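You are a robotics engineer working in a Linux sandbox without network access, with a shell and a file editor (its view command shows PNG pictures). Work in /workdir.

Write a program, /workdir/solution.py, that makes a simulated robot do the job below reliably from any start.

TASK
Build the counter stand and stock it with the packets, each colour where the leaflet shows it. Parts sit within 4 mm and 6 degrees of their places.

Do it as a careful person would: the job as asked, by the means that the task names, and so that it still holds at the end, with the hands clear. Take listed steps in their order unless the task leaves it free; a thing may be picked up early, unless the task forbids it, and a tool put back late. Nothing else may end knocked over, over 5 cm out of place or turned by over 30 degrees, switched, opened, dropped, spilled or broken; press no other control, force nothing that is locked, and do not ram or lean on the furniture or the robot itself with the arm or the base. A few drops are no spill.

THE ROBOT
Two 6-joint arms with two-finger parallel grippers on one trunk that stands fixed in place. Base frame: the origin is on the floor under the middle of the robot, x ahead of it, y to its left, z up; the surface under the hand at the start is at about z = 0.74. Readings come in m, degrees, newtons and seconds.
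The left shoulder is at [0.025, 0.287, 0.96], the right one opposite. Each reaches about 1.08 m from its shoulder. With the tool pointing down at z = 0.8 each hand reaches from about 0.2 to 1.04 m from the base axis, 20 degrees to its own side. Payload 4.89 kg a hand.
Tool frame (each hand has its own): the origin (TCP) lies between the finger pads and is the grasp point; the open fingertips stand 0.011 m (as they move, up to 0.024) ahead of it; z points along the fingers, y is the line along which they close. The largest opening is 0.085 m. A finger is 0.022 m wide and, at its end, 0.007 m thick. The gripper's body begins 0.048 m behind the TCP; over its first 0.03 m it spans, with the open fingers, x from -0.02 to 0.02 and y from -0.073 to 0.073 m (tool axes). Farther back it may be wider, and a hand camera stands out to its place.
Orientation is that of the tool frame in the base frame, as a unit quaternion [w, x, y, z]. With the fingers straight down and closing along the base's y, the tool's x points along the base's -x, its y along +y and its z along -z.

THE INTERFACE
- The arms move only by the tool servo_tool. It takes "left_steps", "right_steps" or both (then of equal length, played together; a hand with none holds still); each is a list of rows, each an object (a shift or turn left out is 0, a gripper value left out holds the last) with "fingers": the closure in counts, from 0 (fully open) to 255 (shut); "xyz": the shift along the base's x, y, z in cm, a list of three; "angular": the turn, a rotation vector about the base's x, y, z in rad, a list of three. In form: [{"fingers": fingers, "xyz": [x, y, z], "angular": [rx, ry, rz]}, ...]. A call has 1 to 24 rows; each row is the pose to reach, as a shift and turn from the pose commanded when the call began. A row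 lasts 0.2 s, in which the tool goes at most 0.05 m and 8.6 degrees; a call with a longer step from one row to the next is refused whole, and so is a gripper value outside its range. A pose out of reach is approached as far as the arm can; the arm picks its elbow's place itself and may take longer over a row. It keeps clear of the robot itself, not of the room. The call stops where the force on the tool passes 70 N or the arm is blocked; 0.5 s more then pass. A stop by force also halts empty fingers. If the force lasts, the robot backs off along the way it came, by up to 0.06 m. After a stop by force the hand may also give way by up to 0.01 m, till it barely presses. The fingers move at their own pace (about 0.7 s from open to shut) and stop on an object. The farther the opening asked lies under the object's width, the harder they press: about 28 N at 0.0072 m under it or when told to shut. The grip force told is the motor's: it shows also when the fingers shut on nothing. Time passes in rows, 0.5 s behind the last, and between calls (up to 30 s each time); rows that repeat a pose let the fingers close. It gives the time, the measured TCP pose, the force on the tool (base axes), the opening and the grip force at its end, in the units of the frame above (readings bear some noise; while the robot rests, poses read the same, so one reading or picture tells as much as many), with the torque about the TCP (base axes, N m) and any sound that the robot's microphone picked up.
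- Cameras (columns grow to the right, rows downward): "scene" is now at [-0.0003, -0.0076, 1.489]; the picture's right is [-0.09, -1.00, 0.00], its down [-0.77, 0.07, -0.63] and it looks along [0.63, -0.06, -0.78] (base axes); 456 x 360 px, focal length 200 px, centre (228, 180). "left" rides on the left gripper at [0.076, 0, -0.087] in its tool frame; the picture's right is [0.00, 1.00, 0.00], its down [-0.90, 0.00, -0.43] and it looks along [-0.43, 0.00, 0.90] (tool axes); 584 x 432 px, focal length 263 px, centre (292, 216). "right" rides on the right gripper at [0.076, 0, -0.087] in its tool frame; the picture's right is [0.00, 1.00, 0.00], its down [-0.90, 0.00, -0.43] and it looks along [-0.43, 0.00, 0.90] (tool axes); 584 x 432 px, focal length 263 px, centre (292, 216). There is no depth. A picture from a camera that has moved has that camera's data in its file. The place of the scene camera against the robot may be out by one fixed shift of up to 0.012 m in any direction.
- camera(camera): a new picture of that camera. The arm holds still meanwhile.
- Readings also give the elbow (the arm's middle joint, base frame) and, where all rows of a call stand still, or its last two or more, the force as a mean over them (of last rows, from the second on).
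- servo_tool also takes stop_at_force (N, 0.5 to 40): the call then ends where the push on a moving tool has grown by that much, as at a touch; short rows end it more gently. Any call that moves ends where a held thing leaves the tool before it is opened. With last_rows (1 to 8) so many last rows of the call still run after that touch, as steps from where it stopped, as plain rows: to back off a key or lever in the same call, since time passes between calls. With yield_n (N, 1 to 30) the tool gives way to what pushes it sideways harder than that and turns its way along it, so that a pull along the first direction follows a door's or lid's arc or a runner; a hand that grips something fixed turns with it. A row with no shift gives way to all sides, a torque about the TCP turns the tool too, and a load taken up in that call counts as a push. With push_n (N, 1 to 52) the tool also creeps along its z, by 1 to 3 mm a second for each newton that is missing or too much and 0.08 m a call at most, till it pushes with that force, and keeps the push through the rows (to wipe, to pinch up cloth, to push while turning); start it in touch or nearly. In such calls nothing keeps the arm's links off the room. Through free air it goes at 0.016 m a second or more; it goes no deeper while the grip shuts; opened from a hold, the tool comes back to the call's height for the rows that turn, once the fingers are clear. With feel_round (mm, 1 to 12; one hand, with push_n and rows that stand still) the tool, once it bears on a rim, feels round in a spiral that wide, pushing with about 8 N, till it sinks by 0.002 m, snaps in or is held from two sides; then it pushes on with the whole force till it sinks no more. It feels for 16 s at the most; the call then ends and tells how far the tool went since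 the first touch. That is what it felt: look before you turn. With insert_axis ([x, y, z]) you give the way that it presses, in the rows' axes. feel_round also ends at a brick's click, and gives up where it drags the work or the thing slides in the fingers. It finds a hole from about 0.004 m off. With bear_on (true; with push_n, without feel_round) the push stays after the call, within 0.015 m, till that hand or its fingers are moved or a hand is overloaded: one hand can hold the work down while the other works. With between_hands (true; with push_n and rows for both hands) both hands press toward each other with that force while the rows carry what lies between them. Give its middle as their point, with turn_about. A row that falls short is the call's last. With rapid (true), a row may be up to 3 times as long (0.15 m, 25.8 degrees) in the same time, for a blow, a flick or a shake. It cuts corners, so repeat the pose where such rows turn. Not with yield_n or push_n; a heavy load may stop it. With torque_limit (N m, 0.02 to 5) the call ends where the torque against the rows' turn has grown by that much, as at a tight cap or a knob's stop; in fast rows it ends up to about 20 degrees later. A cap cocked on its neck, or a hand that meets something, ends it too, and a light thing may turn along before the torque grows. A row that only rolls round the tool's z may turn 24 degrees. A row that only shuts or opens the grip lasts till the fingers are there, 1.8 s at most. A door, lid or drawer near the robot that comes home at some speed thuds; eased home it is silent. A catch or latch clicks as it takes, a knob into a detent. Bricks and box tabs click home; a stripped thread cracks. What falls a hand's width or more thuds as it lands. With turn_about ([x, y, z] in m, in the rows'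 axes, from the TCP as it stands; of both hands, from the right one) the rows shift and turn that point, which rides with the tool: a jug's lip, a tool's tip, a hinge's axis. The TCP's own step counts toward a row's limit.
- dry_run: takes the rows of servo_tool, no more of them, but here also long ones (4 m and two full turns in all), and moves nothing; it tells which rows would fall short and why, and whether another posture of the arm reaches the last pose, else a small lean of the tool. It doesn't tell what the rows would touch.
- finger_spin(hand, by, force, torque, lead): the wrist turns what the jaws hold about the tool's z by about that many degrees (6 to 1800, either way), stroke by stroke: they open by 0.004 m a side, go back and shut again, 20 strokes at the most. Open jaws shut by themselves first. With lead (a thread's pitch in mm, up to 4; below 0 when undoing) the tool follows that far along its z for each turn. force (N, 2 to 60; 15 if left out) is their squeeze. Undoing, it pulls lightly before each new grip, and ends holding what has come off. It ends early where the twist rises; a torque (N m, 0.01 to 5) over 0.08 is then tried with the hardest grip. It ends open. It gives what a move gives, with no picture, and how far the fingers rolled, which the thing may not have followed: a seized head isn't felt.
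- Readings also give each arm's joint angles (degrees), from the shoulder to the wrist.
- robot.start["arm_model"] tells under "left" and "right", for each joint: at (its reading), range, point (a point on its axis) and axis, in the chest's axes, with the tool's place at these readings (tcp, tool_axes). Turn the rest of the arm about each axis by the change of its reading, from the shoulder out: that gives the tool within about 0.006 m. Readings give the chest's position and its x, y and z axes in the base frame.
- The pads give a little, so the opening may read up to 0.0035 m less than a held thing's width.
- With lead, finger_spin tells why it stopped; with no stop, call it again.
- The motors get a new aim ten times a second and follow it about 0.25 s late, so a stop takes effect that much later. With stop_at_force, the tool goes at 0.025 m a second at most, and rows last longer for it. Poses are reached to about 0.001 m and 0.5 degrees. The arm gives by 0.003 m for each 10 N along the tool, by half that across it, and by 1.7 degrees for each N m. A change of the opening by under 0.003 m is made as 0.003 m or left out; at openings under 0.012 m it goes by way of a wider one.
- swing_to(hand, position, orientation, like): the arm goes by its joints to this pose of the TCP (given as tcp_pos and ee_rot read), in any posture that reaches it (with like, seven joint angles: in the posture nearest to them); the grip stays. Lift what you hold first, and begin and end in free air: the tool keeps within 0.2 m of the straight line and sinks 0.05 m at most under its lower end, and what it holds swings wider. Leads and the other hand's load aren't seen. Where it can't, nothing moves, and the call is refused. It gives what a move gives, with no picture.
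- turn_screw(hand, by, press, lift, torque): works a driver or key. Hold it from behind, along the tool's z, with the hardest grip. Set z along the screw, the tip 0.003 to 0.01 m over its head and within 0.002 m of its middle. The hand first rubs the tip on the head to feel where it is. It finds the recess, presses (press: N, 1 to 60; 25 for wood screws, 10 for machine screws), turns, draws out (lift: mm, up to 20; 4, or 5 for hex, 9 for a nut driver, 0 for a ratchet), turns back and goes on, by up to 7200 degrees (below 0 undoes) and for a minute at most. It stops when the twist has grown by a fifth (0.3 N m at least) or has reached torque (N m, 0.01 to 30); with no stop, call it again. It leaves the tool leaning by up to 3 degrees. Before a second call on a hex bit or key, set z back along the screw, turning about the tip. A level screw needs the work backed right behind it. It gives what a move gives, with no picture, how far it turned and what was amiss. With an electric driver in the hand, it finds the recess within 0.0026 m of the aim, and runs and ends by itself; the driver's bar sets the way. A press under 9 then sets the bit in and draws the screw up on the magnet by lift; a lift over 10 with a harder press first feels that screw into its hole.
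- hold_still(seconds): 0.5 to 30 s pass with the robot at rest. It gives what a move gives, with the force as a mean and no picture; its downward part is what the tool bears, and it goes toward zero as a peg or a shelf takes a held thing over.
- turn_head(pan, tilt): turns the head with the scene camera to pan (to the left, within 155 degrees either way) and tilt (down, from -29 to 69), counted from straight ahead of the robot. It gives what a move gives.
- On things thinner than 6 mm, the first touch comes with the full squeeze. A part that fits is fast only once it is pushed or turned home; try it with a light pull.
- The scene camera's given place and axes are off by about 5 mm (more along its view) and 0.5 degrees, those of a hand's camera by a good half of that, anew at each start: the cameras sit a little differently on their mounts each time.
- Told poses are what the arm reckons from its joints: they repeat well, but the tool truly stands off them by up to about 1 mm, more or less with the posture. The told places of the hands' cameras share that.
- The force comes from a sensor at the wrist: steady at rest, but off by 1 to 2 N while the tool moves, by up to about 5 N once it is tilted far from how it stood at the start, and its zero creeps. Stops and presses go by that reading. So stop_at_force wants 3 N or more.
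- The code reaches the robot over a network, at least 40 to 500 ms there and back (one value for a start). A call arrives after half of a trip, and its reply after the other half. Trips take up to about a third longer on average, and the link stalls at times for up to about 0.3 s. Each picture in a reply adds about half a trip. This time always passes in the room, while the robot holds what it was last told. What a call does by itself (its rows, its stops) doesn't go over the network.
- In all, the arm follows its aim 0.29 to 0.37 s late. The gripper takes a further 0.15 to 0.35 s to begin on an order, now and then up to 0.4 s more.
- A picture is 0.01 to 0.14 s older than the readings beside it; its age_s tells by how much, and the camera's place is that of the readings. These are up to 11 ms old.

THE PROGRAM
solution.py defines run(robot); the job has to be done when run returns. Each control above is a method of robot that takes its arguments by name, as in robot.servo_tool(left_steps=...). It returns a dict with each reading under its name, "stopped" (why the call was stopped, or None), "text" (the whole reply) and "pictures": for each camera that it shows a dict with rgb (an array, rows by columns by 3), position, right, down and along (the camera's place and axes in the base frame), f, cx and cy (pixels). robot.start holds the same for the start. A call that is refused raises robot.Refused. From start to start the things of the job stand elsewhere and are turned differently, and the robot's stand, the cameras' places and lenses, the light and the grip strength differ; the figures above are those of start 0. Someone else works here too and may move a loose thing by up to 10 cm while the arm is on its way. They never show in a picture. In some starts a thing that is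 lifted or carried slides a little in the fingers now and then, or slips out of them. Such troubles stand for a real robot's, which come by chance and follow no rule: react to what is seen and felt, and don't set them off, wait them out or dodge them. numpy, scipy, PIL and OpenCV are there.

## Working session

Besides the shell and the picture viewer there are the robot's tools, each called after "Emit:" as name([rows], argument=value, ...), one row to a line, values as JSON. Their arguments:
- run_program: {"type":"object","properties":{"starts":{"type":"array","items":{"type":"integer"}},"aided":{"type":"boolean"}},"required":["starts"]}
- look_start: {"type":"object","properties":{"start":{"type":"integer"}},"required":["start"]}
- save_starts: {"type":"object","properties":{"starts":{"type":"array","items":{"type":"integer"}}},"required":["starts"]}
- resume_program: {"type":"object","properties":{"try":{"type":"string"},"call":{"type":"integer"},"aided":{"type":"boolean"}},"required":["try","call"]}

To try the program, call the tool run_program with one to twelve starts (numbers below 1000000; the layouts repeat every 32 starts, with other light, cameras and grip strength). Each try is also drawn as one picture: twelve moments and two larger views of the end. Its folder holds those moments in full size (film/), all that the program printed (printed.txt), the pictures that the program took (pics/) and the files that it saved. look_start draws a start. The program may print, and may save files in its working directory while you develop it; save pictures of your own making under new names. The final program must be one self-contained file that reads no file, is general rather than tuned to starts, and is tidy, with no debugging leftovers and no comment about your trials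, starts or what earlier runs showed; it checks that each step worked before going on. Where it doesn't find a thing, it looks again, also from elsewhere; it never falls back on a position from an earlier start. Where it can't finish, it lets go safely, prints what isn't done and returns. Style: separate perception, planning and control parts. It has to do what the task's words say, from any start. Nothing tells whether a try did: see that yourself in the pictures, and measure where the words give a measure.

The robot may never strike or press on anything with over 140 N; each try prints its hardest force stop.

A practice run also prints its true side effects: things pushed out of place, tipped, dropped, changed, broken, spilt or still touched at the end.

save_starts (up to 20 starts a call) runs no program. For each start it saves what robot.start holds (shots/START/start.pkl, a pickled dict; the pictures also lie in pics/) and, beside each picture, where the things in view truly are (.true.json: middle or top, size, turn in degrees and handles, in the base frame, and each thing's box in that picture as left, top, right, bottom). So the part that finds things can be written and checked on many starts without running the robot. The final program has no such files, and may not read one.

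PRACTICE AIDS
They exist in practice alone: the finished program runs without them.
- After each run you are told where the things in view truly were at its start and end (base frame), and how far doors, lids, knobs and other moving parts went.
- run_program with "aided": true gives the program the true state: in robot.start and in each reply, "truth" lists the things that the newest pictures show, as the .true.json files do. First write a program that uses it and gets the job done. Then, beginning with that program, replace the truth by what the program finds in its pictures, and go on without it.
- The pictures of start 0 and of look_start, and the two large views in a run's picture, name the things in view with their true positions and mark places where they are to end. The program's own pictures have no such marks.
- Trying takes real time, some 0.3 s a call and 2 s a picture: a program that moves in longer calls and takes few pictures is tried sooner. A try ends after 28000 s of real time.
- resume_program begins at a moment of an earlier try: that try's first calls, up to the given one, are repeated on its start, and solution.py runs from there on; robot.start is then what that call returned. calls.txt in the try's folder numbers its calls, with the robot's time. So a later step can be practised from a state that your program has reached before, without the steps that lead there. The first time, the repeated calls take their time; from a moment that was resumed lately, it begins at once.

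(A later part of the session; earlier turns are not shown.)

View /workdir/dev/a.png

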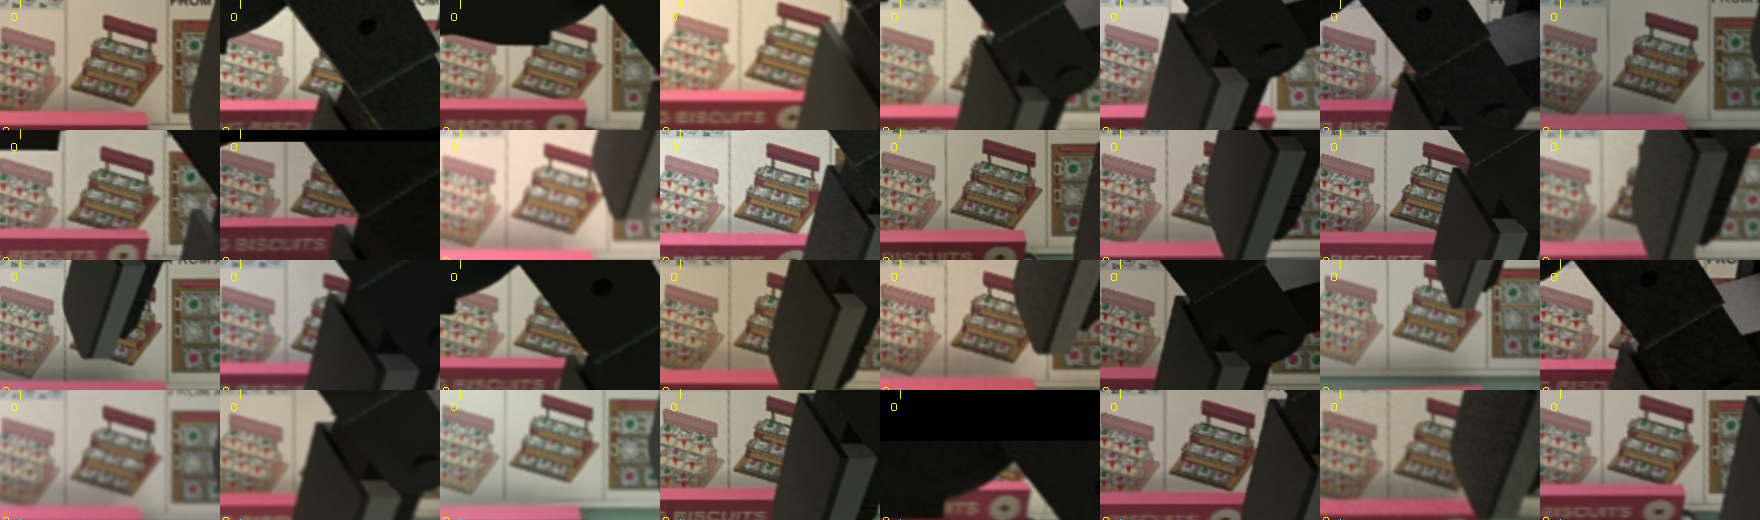

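```bash
cd /workdir && ls && ls dev runs && cat dev/p1_geometry.py dev/p2_shapes.py
```

```text
dev
pics
runs
shots
solution.py
start0
dev:
a.png
b.png
cal0.pkl
dbg.py
devlib.py
e1.py
e2.py
e3.py
e4.py
explib.py
kin0.py
m0.png
m1.png
mk.sh
p1_geometry.py
p2_shapes.py
p3_fit.py
p5_kin.py
p7_hand.py
t1.py
t2.py
t3.py
t4.py
tab.py
up.py

runs:
002_start1
004_start0
005_start0
006_start0
007_start14
008_start14
009_start14
010_start14
011_start14
"""Builds the counter stand and stocks it with the packets as the leaflet shows."""
from dataclasses import dataclass, field
from itertools import permutations, product

import cv2
import numpy as np
from scipy.spatial.transform import Rotation

# =====================================================================================
# Geometry. Poses are 4 x 4 matrices, lengths are in m and angles in degrees.
# =====================================================================================

MM = 0.001
UP = np.array([0.0, 0.0, 1.0])
TABLE = 0.74


def shift(x=0.0, y=0.0, z=0.0):
    pose = np.eye(4)
    pose[:3, 3] = x, y, z
    return pose


def turn(axis, degrees):
    pose = np.eye(4)
    pose[:3, :3] = Rotation.from_euler(axis, degrees, degrees=True).as_matrix()
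    return pose


def twist(vector):
    """The pose of a shift and a rotation vector, six numbers in all."""
    pose = shift(*vector[:3])
    pose[:3, :3] = Rotation.from_rotvec(vector[3:]).as_matrix()
    return pose


def untwist(pose):
    return np.r_[pose[:3, 3], Rotation.from_matrix(pose[:3, :3]).as_rotvec()]


def inverse(pose):
    result = np.eye(4)
    result[:3, :3] = pose[:3, :3].T
    result[:3, 3] = -pose[:3, :3].T @ pose[:3, 3]
    return result


def apply(pose, points):
    return np.asarray(points) @ pose[:3, :3].T + pose[:3, 3]


def upright(x, y, z, yaw=0.0):
    return shift(x, y, z) @ turn("z", yaw)


def moved(pose, x=0.0, y=0.0, z=0.0):
    """The pose shifted along the base's axes."""
    return shift(x, y, z) @ pose


def yaw_of(pose):
    return float(np.degrees(np.arctan2(pose[1, 0] - pose[0, 1], pose[0, 0] + pose[1, 1])))


def lean_of(pose):
    return float(np.degrees(np.arccos(np.clip(pose[2, 2], -1, 1))))


def wrap(degrees, period=360.0):
    return (degrees + period / 2) % period - period / 2


def gap(a, b):
    """How far two poses are apart: (distance, angle)."""
    between = untwist(inverse(a) @ b)
    return float(np.linalg.norm(between[:3])), float(np.degrees(np.linalg.norm(between[3:])))


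def unit(vectors):
    return vectors / np.maximum(np.linalg.norm(vectors, axis=-1, keepdims=True), 1e-12)


DOWN = turn("y", 180)


# =====================================================================================
# The parts. Each frame has z up and, in the finished stand, x pointing to the back.
# =====================================================================================

def block(x0, x1, y0, y1, z0, z1):
    """A box given in mm, as its lowest and highest corner in m."""
    return np.sort(np.array([[x0, y0, z0], [x1, y1, z1]], float), axis=0) * MM


def within(points, boxes):
    if not len(boxes):
        return np.zeros(len(points), bool)
    spots = points[:, None, :]
    return ((spots > boxes[:, 0]) & (spots < boxes[:, 1])).all(2).any(1)


class Shape:
    """Boxes, holes and upright cylinders, with sample points along their visible edges.

    Each sample has a colour channel in which its leading face is brighter than what lies
    beside it, and the direction that points off that face.
    """

    def __init__(self, solids=(), holes=(), rods=(), rings=(), channel=None, spacing=0.003):
        self.solids = np.array(solids).reshape(-1, 2, 3)
        self.holes = np.array(holes).reshape(-1, 2, 3)
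        self.rods = np.array(rods, float).reshape(-1, 5) * MM
        self.channel, self.spacing = channel, spacing
        samples = self._creases() + [s for ring in rings for s in self._ring(*ring)]
        self.creases = np.array(samples).reshape(-1, 4, 3)
        cores = [[[x - 0.8 * r, y - 0.8 * r, z0], [x + 0.8 * r, y + 0.8 * r, z1]]
                 for x, y, r, z0, z1 in self.rods]
        self.blocks = np.concatenate([self.solids, np.array(cores).reshape(-1, 2, 3)])

    def _filled(self, points):
        return within(points, self.solids) & ~within(points, self.holes)

    def _creases(self):
        """(point, tangent, face normal, face normal) along every outer edge of the boxes."""
        axes, samples = np.eye(3), {}
        signs = list(product((-1, 1), repeat=2))
        for corners, along in product(np.concatenate([self.solids, self.holes]), range(3)):
            a, b = [k for k in (2, 1, 0) if k != along]
            low, high = corners[:, along]
            count = round(2.5 * np.sqrt((high - low) / MM))
            for i, j in product((0, 1), repeat=2):
                points = np.zeros((count, 3))
                points[:, along] = low + (high - low) * (np.arange(count) + 2) / (count + 3)
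                points[:, a], points[:, b] = corners[i, a], corners[j, b]
                filled = np.array([self._filled(points + 1e-4 * (s * axes[a] + t * axes[b]))
                                   for s, t in signs]).T
                for point, quadrants in zip(points, filled):
                    if quadrants.sum() == 1:
                        s, t = signs[quadrants.argmax()]
                        key = (along, *np.round(point / 2e-4))
                        samples[key] = point, axes[along], -s * axes[a], -t * axes[b]
        return list(samples.values())

    def _ring(self, x, y, z, radius, outward):
        count = max(12, round(4 * np.pi * radius * MM / self.spacing))
        angles = np.arange(count) * 2 * np.pi / count
        rays = np.c_[np.cos(angles), np.sin(angles), np.zeros(count)]
        return [((np.array([x, y, z]) + radius * ray) * MM, np.cross(UP, ray), UP, outward * ray)
                for ray in rays]

    def edges(self, eye):
        """Points, tangents and outward directions of the edges that face the eye."""
        points, tangents, first, second = self.creases.transpose(1, 0, 2)
        sight = unit(eye - points)
        facing = (sight * first).sum(1), (sight * second).sum(1)
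        both = (facing[0] > 0.03) & (facing[1] > 0.03)
        leads = np.where(both, first[:, 2] > 0.5, facing[0] > facing[1])
        keep = np.where(both, leads & (facing[0] > 0.2), np.maximum(*facing) > 0.12)
        outward = np.where(leads[:, None], second, first)
        groups = [(points[keep], tangents[keep], outward[keep])]
        for x, y, radius, z0, z1 in self.rods:
            heights = np.arange(z0 + 0.002, z1 - 0.001, self.spacing)
            to_eye = np.array([eye[0] - x, eye[1] - y, 0.0])
            distance = np.linalg.norm(to_eye)
            if distance < 3 * radius:
                continue
            near = radius / distance
            for side in (-1, 1):
                ray = (near * to_eye + side * np.sqrt(1 - near ** 2) * np.cross(UP, to_eye)) / distance
                line = np.array([x, y, 0.0]) + radius * ray + heights[:, None] * UP
                groups.append((line, np.tile(UP, (len(line), 1)), np.tile(ray, (len(line), 1))))
        return [np.concatenate(column) for column in zip(*groups)]


CREAM = np.array([0.3, 0.4, 0.3])
WOOD = np.array([1.0, 0.0, -0.5])
CRIMSON = np.array([1.0, -0.9, 0.0])


def pocket_row(x, z0, z1):
    walls = block(x - 37, x + 37, -107, 107, z0, z1)
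    return walls, [block(x - 33, x + 33, y - 33, y + 33, z0 + 1, z1) for y in (-70, 0, 70)]


def base_shape():
    walls, pockets = pocket_row(-94, 12, 24)
    slots = [block(-27.55, 73.55, y - 3.55, y + 3.55, 0, 12.6) for y in (-117, 117)]
    return Shape([block(-135, 135, -133, 133, 0, 12.6), walls], pockets + slots,
                 rods=[(119.6, y, 12, 13, 41.5) for y in (-85, 85)],
                 rings=[(119.6, y, 41.5, r, s) for y in (-85, 85) for r, s in ((12, 1), (6.6, -1))],
                 channel=lambda p: np.where((np.abs(p[:, 2:] - 0.022) < 0.008) & (p[:, :1] < 0), CREAM, WOOD))


def shelf_shape():
    walls, pockets = pocket_row(0, 0, 15)
    ears = [block(-20, 20, 107 * s, 127 * s, 0, 12) for s in (-1, 1)]
    slots = [block(-10.8, 10.8, 113.2 * s, 120.8 * s, 0, 12) for s in (-1, 1)]
    return Shape([walls] + ears, pockets + slots, channel=lambda p: np.tile(CREAM, (len(p), 1)))


def side_shape():
    return Shape([block(-50, 50, -3, 3, 0, 11), block(-76, 2, -3, 3, 11, 46), block(2, 76, -3, 3, 11, 81),
                  block(-49, -29, -3, 3, 46, 60), block(29, 49, -3, 3, 81, 95)],
                 channel=lambda p: np.tile(CRIMSON, (len(p), 1)), spacing=0.002)


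def post_shape():
    return Shape(rods=[(0, 0, 6, 2, 115), (0, 0, 4, 117, 131)], rings=[(0, 0, 133, 2, 1)],
                 channel=lambda p: np.tile(WOOD, (len(p), 1)))


def header_shape():
    return Shape([block(-7, 7, -110, 110, 0, 60)], channel=lambda p: np.tile(CRIMSON, (len(p), 1)))


BASE, SHELF, SIDE, POST, HEADER = base_shape(), shelf_shape(), side_shape(), post_shape(), header_shape()
```

```bash
cd /workdir && cat dev/p3_fit.py
```

```text
# =====================================================================================
# Perception, first part: pictures, and fitting the parts' edges to them.
# =====================================================================================

MOUNT = shift(0.0763, 0, -0.0866) @ turn("y", -25.49) @ turn("z", 90)


class Camera:
    """A camera and how it truly sits against the place that the robot tells."""

    def __init__(self, name):
        self.name = name
        self.error = np.eye(4)


class View:
    """One picture, with the pose and opening of the hand that took it."""

    def __init__(self, camera, picture, tool=None, opening=None):
        self.camera, self.tool, self.opening = camera, tool, opening
        self.told = shift(*picture["position"])
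        axes = np.array([picture["right"], picture["down"], picture["along"]]).T
        self.told[:3, :3] = Rotation.from_matrix(axes).as_matrix()
        if tool is not None:
            self.tool = self.told @ inverse(MOUNT)
            self.tool[:3, 3] = tool[:3, 3]
            self.told = self.tool @ MOUNT
        self.focal, self.centre = picture["f"], np.array([picture["cx"], picture["cy"]]) - 0.5
        self.image = cv2.GaussianBlur(picture["rgb"].astype(np.float32), (0, 0), 0.6)
        self.free = np.ones(self.image.shape[:2], np.uint8)
        if tool is not None:
            self._mask_gripper()

    @property
    def pose(self):
        return self.told @ self.camera.error

    def pixels(self, local):
        return self.focal * local[..., :2] / np.maximum(local[..., 2:], 1e-3) + self.centre

    def project(self, points):
        return self.pixels(apply(inverse(self.pose), points))

    def rays(self, pixels):
        flat = (np.asarray(pixels, float) - self.centre) / self.focal
        return unit(np.concatenate([flat, np.ones_like(flat[..., :1])], -1) @ self.pose[:3, :3].T)

    def on_level(self, pixels, height):
        """Where the pixels' rays meet a level plane."""
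        rays, eye = self.rays(pixels), self.pose[:3, 3]
        return eye + rays * (height - eye[2]) / np.minimum(rays[..., 2:], -1e-3)

    def sample(self, pixels, image=None):
        grid = np.asarray(pixels, np.float32)
        return cv2.remap(self.image if image is None else image, grid[..., 0], grid[..., 1],
                         cv2.INTER_LINEAR, borderMode=cv2.BORDER_CONSTANT)

    def shows(self, pixels):
        columns, rows = np.round(np.clip(pixels, -9, 9999)).astype(int).T
        height, width = self.free.shape
        inside = (columns > 3) & (columns < width - 4) & (rows > 3) & (rows < height - 4)
        return inside & (self.free[rows.clip(0, height - 1), columns.clip(0, width - 1)] > 0)

    def _mask_gripper(self):
        for corners in gripper_hulls(self.opening):
            outline = cv2.convexHull(np.round(self.project(apply(self.tool, corners))).astype(np.int32))
            cv2.fillConvexPoly(self.free, outline, 0)
        self.free = cv2.erode(self.free, np.ones((7, 7), np.uint8))


def tip_of(opening):
    """How far the fingertips stand ahead of the TCP at this opening."""
    return float(np.interp(opening, [0, 0.02, 0.04, 0.06, 0.085], [0.024, 0.0235, 0.0215, 0.018, 0.011]))


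def gripper_hulls(opening):
    """Corners of convex pieces that together cover the gripper, in the tool frame."""
    half, tip = opening / 2, tip_of(opening)
    hulls = [list(product((-0.03, 0.02), (-0.03, 0.03), (-0.07, -0.048)))]
    for side in (-1, 1):
        end = list(product((-0.011, 0.011), (side * half, side * (half + 0.007)), [tip]))
        root = list(product((-0.012, 0.012), (side * half, side * (half + 0.014)), [tip - 0.038]))
        joint = list(product((-0.019, 0.019), (side * (half + 0.001), side * (half + 0.033)),
                             (tip - 0.056, tip - 0.040)))
        hinge = list(product((-0.019, 0.019), (side * 0.008, side * 0.073), [-0.078]))
        hulls += [end + root, root + joint, joint + hinge]
    return [np.array(corners) for corners in hulls]


@dataclass(eq=False)
class Body:
    """A part and its pose: in the base frame, or in the tool frame of the hand that holds it."""
    shape: Shape
    pose: np.ndarray
    holder: str = None
    seen: int = 0
    matched: float = 0.0
    spread: np.ndarray = field(default_factory=lambda: np.zeros(6))

    def pose_in(self, view):
        if self.holder is None:
            return self.pose
        return view.tool @ self.pose if view.camera.name == self.holder else None


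def hidden(points, eye, bodies, view):
    """Which points the bodies hide from the eye."""
    result = np.zeros(len(points), bool)
    for body in bodies:
        pose = body.pose_in(view)
        if pose is None or not len(points):
            continue
        to_body = inverse(pose)
        start = apply(to_body, points)
        way = unit(apply(to_body, eye) - start)
        way = np.where(np.abs(way) < 1e-9, 1e-9, way)[:, None, :]
        low = (body.shape.blocks[:, 0] + 1e-4 - start[:, None, :]) / way
        high = (body.shape.blocks[:, 1] - 1e-4 - start[:, None, :]) / way
        enter, leave = np.minimum(low, high).max(2), np.maximum(low, high).min(2)
        result |= ((leave > enter) & (leave > 5e-4)).any(1)
    return result


@dataclass
class EdgeMatch:
    points: np.ndarray
    normals: np.ndarray
    targets: np.ndarray
    weights: np.ndarray


def visible_edges(body, view, others):
    """The body's edge samples in view: points, their pixels and the outward image normals."""
    pose = body.pose_in(view)
    to_camera = inverse(view.pose) @ pose
    points, tangents, outward = body.shape.edges(inverse(to_camera)[:3, 3])
    local = apply(to_camera, points)
    pixels = view.pixels(local)
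    along = view.pixels(apply(to_camera, points + MM * tangents)) - pixels
    away = view.pixels(apply(to_camera, points + MM * outward)) - pixels
    normals = unit(along[:, ::-1] * [1, -1])
    normals *= np.sign((normals * away).sum(1))[:, None]
    keep = (local[:, 2] > 0.03) & view.shows(pixels)
    keep &= np.linalg.norm(along, axis=1) > 0.25 * MM * view.focal / np.maximum(local[:, 2], 0.03)
    bodies = [body] + [other for other in others if other is not body]
    keep[keep] = ~hidden(apply(pose, points[keep]), view.pose[:3, 3], bodies, view)
    return points[keep], pixels[keep], normals[keep]


def match_edges(body, view, others, reach):
    """Looks across each edge sample, up to reach pixels, for the step in its channel."""
    points, pixels, normals = visible_edges(body, view, others)
    if not len(points):
        return None
    offsets = np.arange(-reach - 1.5, reach + 1.51, 0.5)
    colours = view.sample(pixels[:, None, :] + offsets[None, :, None] * normals[:, None, :])
    profile = (colours * body.shape.channel(points)[:, None, :]).sum(2)
    fall = profile[:, :-2] - profile[:, 2:]
    before, here, after = fall[:, :-2], fall[:, 1:-1], fall[:, 2:]
    places = offsets[2:-2]
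    merit = np.where((here >= before) & (here > after), here, 0) / (1 + (places / reach) ** 2)
    best = merit.argmax(1)
    rows = np.arange(len(points))
    a, b, c = before[rows, best], here[rows, best], after[rows, best]
    place = places[best] + 0.25 * (c - a) / np.maximum(2 * b - a - c, 1e-3)
    strength = np.where(merit[rows, best] > 0, b, 0)
    weights = np.clip((strength - 3.0) / 9.0, 0, 1)
    return EdgeMatch(points, normals, pixels + np.clip(place, -reach, reach)[:, None] * normals, weights)


def edge_errors(match, body, view):
    """Pixel errors across the edges, and how twists of the body and the camera change them."""
    to_camera = inverse(view.pose) @ body.pose_in(view)
    local = apply(to_camera, match.points)
    errors = ((view.pixels(local) - match.targets) * match.normals).sum(1)
    depth = local[:, 2:]
    slope = view.focal / depth * np.c_[match.normals, -(match.normals * local[:, :2]).sum(1) / depth[:, 0]]
    own = slope @ to_camera[:3, :3]
    return errors, np.c_[own, np.cross(match.points, own)], -np.c_[slope, np.cross(local, slope)]


def sigmas(x=0.0, y=0.0, z=0.0, roll=0.0, pitch=0.0, yaw=0.0):
    """How far (mm, degrees) a pose may be from its guess, along and about its own axes."""
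    return np.r_[np.array([x, y, z]) * MM, np.radians([roll, pitch, yaw])]


EDGE_NOISE = 1.0


def fit(freedoms, views, others=(), reaches=(7, 5, 3, 2, 2), cameras=(), sway=sigmas()):
    """Fits the poses of bodies, and the errors of cameras, to the edges in the views.

    freedoms maps each body to its sigmas; sway is how far each view's told pose may be out.
    Each body is left with the count of its samples in view, the share of them that met an
    edge, and the spread of its pose.
    """
    bodies = list(freedoms)
    everything = bodies + [other for other in others if other not in freedoms]
    free = bodies + list(cameras) + list(views)
    column = {thing: slice(6 * i, 6 * i + 6) for i, thing in enumerate(free)}
    prior = np.concatenate([freedoms[body] for body in bodies]
                           + [sigmas(3, 3, 3, 0.5, 0.5, 0.5)] * len(cameras) + [sway] * len(views))
    stiffness = 1 / np.maximum(prior, 1e-8) ** 2
    start = {body: body.pose for body in bodies} | {camera: camera.error for camera in cameras}
    state = np.zeros(len(prior))
    for reach in reaches:
        pairs = [(body, view) for view in views for body in bodies if body.pose_in(view) is not None]
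        matches = [(body, view, match_edges(body, view, everything, reach)) for body, view in pairs]
        matches = [found for found in matches if found[2] is not None]
        for _ in range(3):
            normal, slope = np.diag(stiffness), stiffness * state
            tally = {body: np.zeros(2) for body in bodies}
            for body, view, match in matches:
                errors, by_body, by_camera = edge_errors(match, body, view)
                rows = np.zeros((len(errors), len(prior)))
                rows[:, column[body]] = by_body
                if view.camera in column:
                    rows[:, column[view.camera]] = by_camera
                if body.holder is None:
                    rows[:, column[view]] = by_camera
                    errors = errors + by_camera @ state[column[view]]
                weights = match.weights / (1 + (errors / (0.25 * reach)) ** 2) / EDGE_NOISE ** 2
                normal += rows.T @ (rows * weights[:, None])
                slope += rows.T @ (errors * weights)
                tally[body] += len(errors), ((np.abs(errors) < 1.2) & (match.weights > 0.15)).sum()
            state = state - np.linalg.solve(normal, slope)
            for body in bodies:
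                body.pose = start[body] @ twist(state[column[body]])
            for camera in cameras:
                camera.error = start[camera] @ twist(state[column[camera]])
    spread = np.sqrt(np.diag(np.linalg.inv(normal)))
    for body in bodies:
        body.seen, body.matched = int(tally[body][0]), tally[body][1] / max(tally[body][0], 1)
        body.spread = spread[column[body]]
    return {view: state[column[view]] for view in views}
```

```bash
cd /workdir && cat dev/p5_kin.py dev/p7_hand.py dev/dbg.py dev/mk.sh dev/devlib.py
```

```text
# =====================================================================================
# Planning, first part: what the arms reach.
# =====================================================================================

@dataclass
class Posture:
    slack: float
    roll: float
    bend: float
    joints: np.ndarray


class Arm:
    """The elbow-up posture of one arm for a tool pose, in closed form."""

    def __init__(self, model, chest):
        points, axes = np.array(model["point"]), np.array(model["axis"])
        across = axes[1]
        self.shoulder = np.array(chest) + points[0]
        self.offset = (points[6] - points[0]) @ across
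        self.upper, self.fore = (np.linalg.norm(np.cross(points[j] - points[i], across))
                                 for i, j in ((1, 3), (3, 4)))
        self.wrist = abs((points[6] - points[5]) @ axes[5])
        self.hand = abs((np.array(model["tcp"]) - points[5]) @ axes[6])

    def posture(self, tool):
        """Slack is how much farther the arm could stretch; joints run from the elbow out."""
        along = tool[:3, 2]
        centre = tool[:3, 3] - self.hand * along
        reach = centre - self.shoulder
        heading = np.arctan2(reach[1], reach[0]) - np.arcsin(
            self.offset / max(np.hypot(*reach[:2]), abs(self.offset)))
        across = np.array([-np.sin(heading), np.cos(heading), 0.0])
        outward = unit(np.cross(along, across))
        knuckle = centre - self.wrist * outward
        forearm_end = knuckle - self.offset * across
        span = forearm_end - self.shoulder
        length = np.linalg.norm(span)
        part = np.clip((length ** 2 + self.upper ** 2 - self.fore ** 2) / (2 * length), 0, self.upper)
        elbow = (self.shoulder + part * unit(span)
                 + np.sqrt(self.upper ** 2 - part ** 2) * unit(np.cross(span, across)))
        roll = np.degrees(np.arctan2(np.cross(across, tool[:3, 1]) @ along, across @ tool[:3, 1]))
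        return Posture(self.upper + self.fore - length, roll, np.degrees(np.arcsin(along @ across)),
                       np.array([elbow, forearm_end, knuckle, centre]))

    def reaches(self, tool, slack=0.012):
        posture = self.posture(tool)
        return slack < posture.slack < 0.56 and abs(posture.roll) < 168 and abs(posture.bend) < 62

    def line(self, start, end, shares):
        """Poses along a straight way, turning the way round that the wrist allows."""
        spin = Rotation.from_matrix(end[:3, :3] @ start[:3, :3].T).as_rotvec()

        def along(steps):
            poses = np.tile(np.eye(4), (len(steps), 1, 1))
            poses[:, :3, 3] = start[:3, 3] + np.outer(steps, end[:3, 3] - start[:3, 3])
            poses[:, :3, :3] = Rotation.from_rotvec(np.outer(steps, spin)).as_matrix() @ start[:3, :3]
            return poses

        if np.linalg.norm(spin) > 0.2:
            rolls = [self.posture(pose).roll for pose in along(np.linspace(0, 1, 7))]
            if np.abs(np.diff(rolls)).max() > 180:
                spin = spin - 2 * np.pi * unit(spin)
        return along(shares(np.linalg.norm(end[:3, 3] - start[:3, 3]), np.degrees(np.linalg.norm(spin))))


# =====================================================================================
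# Control, first part: the hands.
# =====================================================================================

class Setback(Exception):
    """A step did not work out."""


def counts_for(opening):
    return int(np.clip(round(255 * (1 - opening / 0.085)), 0, 255))


class Hand:
    """One arm with its gripper and camera."""

    def __init__(self, robot, name, readings):
        self.robot, self.name, self.readings = robot, name, readings
        self.arm = Arm(readings["arm_model"][name], readings["chest position"])
        self.camera = Camera(name)
        self.aim = self.pose

    @property
    def pose(self):
        w, x, y, z = self.readings[self.name + "_ee_rot"]
        pose = shift(*self.readings[self.name + "_tcp_pos"])
        pose[:3, :3] = Rotation.from_quat([x, y, z, w]).as_matrix()
        return pose

    @property
    def opening(self):
        return self.readings[self.name + "_width"]

    @property
    def force(self):
        return np.array(self.readings[self.name + "_force"])

    def play(self, poses, fingers=None, **options):
        """Runs one row for each pose; tells why the call stopped, or None."""
        rows = []
        for pose in poses:
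            spin = Rotation.from_matrix(pose[:3, :3] @ self.aim[:3, :3].T).as_rotvec()
            rows.append({"xyz": (100 * (pose[:3, 3] - self.aim[:3, 3])).tolist(), "angular": spin.tolist()})
            if fingers is not None:
                rows[-1]["fingers"] = fingers
        reply = self.robot.servo_tool(**{self.name + "_steps": rows}, **options)
        self.readings.update(reply)
        distance, angle = gap(self.pose, poses[-1])
        self.aim = self.pose if reply["stopped"] or distance > 0.02 or angle > 5 else poses[-1]
        return reply["stopped"]

    def way(self, targets, pace):
        """Row poses through the targets, easing out of and into each."""
        def shares(distance, angle):
            count = max(1, int(np.ceil(1.25 * max(distance / pace, angle / 8.0))))
            steps = np.arange(1, count + 1) / count
            return steps - 0.22 * np.sin(2 * np.pi * steps) / (2 * np.pi)

        starts = [self.aim] + list(targets[:-1])
        return [pose for start, end in zip(starts, targets) for pose in self.arm.line(start, end, shares)]

    def go(self, *targets, pace=0.045, fingers=None, rest=1):
        """Moves through free air, and makes sure that the hand arrives."""
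        poses = self.way(targets, pace) + [targets[-1]] * rest
        for part in np.array_split(np.array(poses), int(np.ceil(len(poses) / 22))):
            stopped = self.play(part, fingers)
            if stopped:
                raise Setback(f"the {self.name} hand {stopped}")
        distance, angle = gap(self.pose, targets[-1])
        if distance > 0.004 or angle > 2:
            self.aim = self.pose
            raise Setback(f"the {self.name} hand fell short by {distance / MM:.0f} mm")

    def set_fingers(self, counts, rows=1):
        self.play([self.aim] * rows, counts)

    def look(self):
        picture = self.robot.camera(camera=self.name)["pictures"][self.name]
        return View(self.camera, picture, self.pose, self.opening)


# ---- development hooks
import pickle as _pk
_n=[0]
_look=Hand.look
def _look2(self,*a,**k):
    cam=self.robot.camera; box={}
    class R:
        def camera(_,**kw):
            box['r']=cam(**kw); return box['r']
    rb=self.robot; self.robot=R()
    try: v=_look(self,*a,**k)
    finally: self.robot=rb
    p=dict(box['r']['pictures'][self.name])
    _pk.dump(dict(p=p,name=self.name,tool=v.tool,opening=v.opening,error=self.camera.error,truth=box['r'].get('truth'),t=self.readings.get('t')),open('v%03d_%s.pkl'%(_n[0],self.name),'wb'))
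    v.number=_n[0]; v.truth=box['r'].get('truth'); print('   [view %d %s]'%(_n[0],self.name)); _n[0]+=1
    return v
Hand.look=_look2
np.set_printoptions(precision=2,suppress=True,linewidth=170)
def mmdeg(T):
    v=untwist(T); return np.r_[v[:3]*1000,np.degrees(v[3:])]
def say(h,tag=''):
    d=np.r_[(h.pose[:3,3]-h.aim[:3,3])*1000,np.degrees(Rotation.from_matrix(h.pose[:3,:3]@h.aim[:3,:3].T).as_rotvec())]
    extra=[l for l in h.readings['text'].split('\n') if not l.startswith(('t:','left_','right_','chest','head','left joints','right joints','truth'))]
    print(tag,h.name,'p',h.pose[:3,3]*1000,'d',d,'F',h.force,'M',h.readings[h.name+'_ft_torque'],'w %.1f'%(h.opening*1000),'g',h.readings[h.name+'_finger_force'],*extra)
def aimcam(target,dist,yaw=0,pitch=0):
    T=turn('z',yaw)@turn('y',-pitch)@DOWN
    T[:3,3]=np.array(target)-dist*(T[:3,:3]@[-0.43,0,0.903])-T[:3,:3]@[0.0763,0,-0.0866]
    return T
def hands(robot):
    rd=dict(robot.start)
    if 'arm_model' not in rd: rd['arm_model']=_AM
    return Hand(robot,'left',rd),Hand(robot,'right',rd)
_AM={'left': {'at': [14.87, 7.41, 0.0, 99.16, 106.62, 89.96, 14.88], 'range': [[-170.0, 170.0], [-95.0, 112.0], [0.0, 0.0], [2.0, 164.0], [-66.0, 273.0], [-170.0, 170.0], [-175.0, 175.0]], 'point': [[0.06, 0.42, 0.0], [0.0246, 0.2866, 0.0], [0.0246, 0.2866, 0.0], [0.1112, 0.3992, 0.4215], [0.4743, 0.3027, 0.3097], [0.4417, 0.18, 0.3097], [0.5385, 0.1542, 0.2098]], 'axis': [[0.0, 0.0, -1.0], [0.2566, 0.9665, 0.0], [0.0, 0.0, 0.0], [0.2566, 0.9665, 0.0], [-0.2566, -0.9665, 0.0], [0.9665, -0.2566, 0.001], [-0.0008, 0.0009, 1.0]], 'slides': [False, False, False, False, False, False, False], 'tcp': [0.5386, 0.1541, 0.0677], 'tool_axes': [[-1.0, -0.0001, -0.0008], [-0.0001, 1.0, -0.0009], [0.0008, -0.0009, -1.0]]}, 'right': {'at': [-13.54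, 0.81, 0.0, 98.01, 98.82, 89.99, -13.55], 'range': [[-170.0, 170.0], [-95.0, 112.0], [0.0, 0.0], [2.0, 164.0], [-66.0, 273.0], [-170.0, 170.0], [-175.0, 175.0]], 'point': [[0.06, -0.42, 0.0], [0.0923, -0.2858, 0.0], [0.0923, -0.2858, 0.0], [0.0675, -0.4146, 0.425], [0.4441, -0.5053, 0.3648], [0.4738, -0.3818, 0.3648], [0.571, -0.4052, 0.2648]], 'axis': [[0.0, 0.0, 1.0], [0.2341, 0.9722, 0.0], [0.0, 0.0, 0.0], [0.2341, 0.9722, 0.0], [-0.2341, -0.9722, 0.0], [-0.9722, 0.2341, 0.0], [0.0, 0.0002, -1.0]], 'slides': [False, False, False, False, False, False, False], 'tcp': [0.571, -0.4051, 0.1228], 'tool_axes': [[-1.0, -0.0002, 0.0], [-0.0002, 1.0, 0.0002], [0.0, 0.0002, -1.0]]}}
#!/bin/bash
# mk.sh [experiment]: builds solution.py, with the hooks and an experiment if given
cd /workdir/dev
if [ -n "$1" ]; then cat p[0-9]_*.py dbg.py "$@" > ../solution.py; else cat p[0-9]_*.py > ../solution.py; fi
python3 -c "import ast;ast.parse(open('/workdir/solution.py').read())"
import pickle,glob,sys,os,json,time
_src=''.join(open(f).read() for f in sorted(glob.glob('/workdir/dev/p[0-9]_*.py')))
open('/tmp/allsrc.py','w').write(_src)
exec(compile(_src,'/tmp/allsrc.py','exec'))
np.set_printoptions(precision=2,suppress=True,linewidth=170)
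M0=shift(0.0763,0,-0.0866); M0[:3,:3]=Rotation.from_matrix([[0,-0.90264,-0.4304],[1,0,0],[0,-0.4304,0.90264]]).as_matrix()
def mmdeg(T):
    v=untwist(T); return np.r_[v[:3]*1000,np.degrees(v[3:])]
def oldview(f,cam):
    d=pickle.load(open(f,'rb')); v=View(cam,d); return View(cam,d,v.told@inverse(MOUNT),0.0852)
def draw(view,bodies,sc=2.0,rot=True,crop=None,mask=True):
    im=np.clip(view.image,0,255).astype(np.uint8)[:,:,::-1].copy()
    if mask:
        c,_=cv2.findContours(view.free,cv2.RETR_LIST,cv2.CHAIN_APPROX_NONE); cv2.drawContours(im,c,-1,(255,120,0),1)
    im=cv2.resize(im,None,fx=sc,fy=sc,interpolation=cv2.INTER_CUBIC)
    for b in bodies:
        if b.pose_in(view) is None: continue
        m=match_edges(b,view,bodies,2)
        if m is None: continue
        e,_,_=edge_errors(m,b,view); px=view.project(apply(b.pose_in(view),m.points))
        for p,ee,w in zip(px,e,m.weights):
            cv2.circle(im,tuple(np.round(((p+0.5)*sc-0.5)*16).astype(int)),12,(0,255,0) if abs(ee)<1.2 and w>.15 else (255,0,255),-1,cv2.LINE_AA,4)
    if crop is not None:
        c=((view.project(np.array(crop[0]))+.5)*sc).astype(int); h=int(crop[1]*sc)
        im=cv2.copyMakeBorder(im,h,h,h,h,0)[max(c[1],0):max(c[1],0)+2*h,max(c[0],0):max(c[0],0)+2*h]
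    return np.ascontiguousarray(im[::-1,::-1]) if rot else im
def sheet(ims,out='/workdir/dev/a.png',c=None):
    n=len(ims); c=c or (1 if n==1 else (2 if n<=4 else 3 if n<=9 else 4))
    h=max(i.shape[0] for i in ims); w=max(i.shape[1] for i in ims)
    M=np.zeros((h*((n+c-1)//c),w*c,3),np.uint8)
    for i,im in enumerate(ims): M[i//c*h:i//c*h+im.shape[0],i%c*w:i%c*w+im.shape[1]]=im
    cv2.imwrite(out,M)
def ortho(view,T,x0,x1,y0,y1,sc=4,grid=10):
    """picture rectified on the plane z=0 of T, mm; right=+x, up=+y"""
    xs=np.arange(x0,x1,1/sc); ys=np.arange(y1,y0,-1/sc); X,Y=np.meshgrid(xs,ys)
    P=np.stack([X,Y,0*X],-1)*MM
    im=np.clip(view.sample(view.project(apply(T,P))),0,255).astype(np.uint8)[:,:,::-1].copy()
    for x in range(int(np.ceil(x0/grid))*grid,int(x1),grid):
        u=int((x-x0)*sc); cv2.line(im,(u,0),(u,8),(0,255,255),1)
        if x%(2*grid)==0: cv2.putText(im,str(x),(u-10,20),0,0.35,(0,255,255))
        for y in range(int(np.ceil(y0/grid))*grid,int(y1),grid): cv2.circle(im,(u,int((y1-y)*sc)),1,(255,255,0),-1)
    for y in range(int(np.ceil(y0/grid))*grid,int(y1),grid):
        if y%(2*grid)==0: cv2.putText(im,str(y),(2,int((y1-y)*sc)+4),0,0.35,(0,255,255))
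    return im
def edge_report(body,views,others=(),sways=None,reach=3,minn=8):
    """3D offset of each straight model edge"""
    acc={}
    for v in views:
        if body.pose_in(v) is None: continue
        m=match_edges(body,v,list(others)+[body],reach)
        if m is None: continue
        e,jb,jc=edge_errors(m,body,v)
        if sways is not None and body.holder is None: e=e+jc@sways[v]
        cr=body.shape.creases
        for p,ee,j,w in zip(m.points,e,jb,m.weights):
            if w<.3: continue
            d=np.abs(cr[:,0]-p).sum(1) if len(cr) else np.array([1]); k=d.argmin()
            if d[k]>1e-7: continue
            t=cr[k,1]; ax=np.abs(t).argmax()
            if np.abs(t[ax])<0.99999: continue
            o=[i for i in range(3) if i!=ax]
            acc.setdefault(('xyz'[o[0]],round(p[o[0]]*1000,1),'xyz'[o[1]],round(p[o[1]]*1000,1)),[]).append((j[o[0]]*MM,j[o[1]]*MM,-ee))
    for k in sorted(acc):
        A=np.array(acc[k])
        if len(A)<minn: continue
        w=np.ones(len(A))
        for it in range(6):
            N=A[:,:2].T@(A[:,:2]*w[:,None])+np.eye(2)*0.3; s=np.linalg.solve(N,A[:,:2].T@(A[:,2]*w)); w=1/(1+((A[:,:2]@s-A[:,2])/.5)**2)
        sd=np.sqrt(np.diag(np.linalg.inv(N)))*.5
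        print('%s=%6.1f -> %7.2f (%.2f)  %s=%6.1f -> %7.2f (%.2f) n=%d'%(k[0],k[1],k[1]+s[0],sd[0],k[2],k[3],k[3]+s[1],sd[1],len(A)))
def loadviews(run,idx=None,cams=None):
    d=glob.glob('/workdir/runs/%03d_*'%run)[0] if isinstance(run,int) else run
    cams=cams or {'left':Camera('left'),'right':Camera('right')}; out={}
    for f in sorted(glob.glob(d+'/v[0-9][0-9][0-9]_*.pkl')):
        i=int(os.path.basename(f)[1:4])
        if idx is not None and i not in idx: continue
        q=pickle.load(open(f,'rb')); v=View(cams[q['name']],q['p'],q['tool'],q['opening']); v.truth=q['truth']; v.number=i; v.raw=q['p']['rgb']; v.error=q['error']; out[i]=v
        cams[q['name']].error=q['error']
    return out,cams
def raw(v,sc=1.0,rot=True):
    im=cv2.resize(v.raw[:,:,::-1].copy(),None,fx=sc,fy=sc,interpolation=cv2.INTER_CUBIC if sc>1 else cv2.INTER_AREA)
    im=np.ascontiguousarray(im[::-1,::-1]) if rot else im
    cv2.putText(im,str(v.number),(3,14),0,.5,(0,255,255)); return im
```

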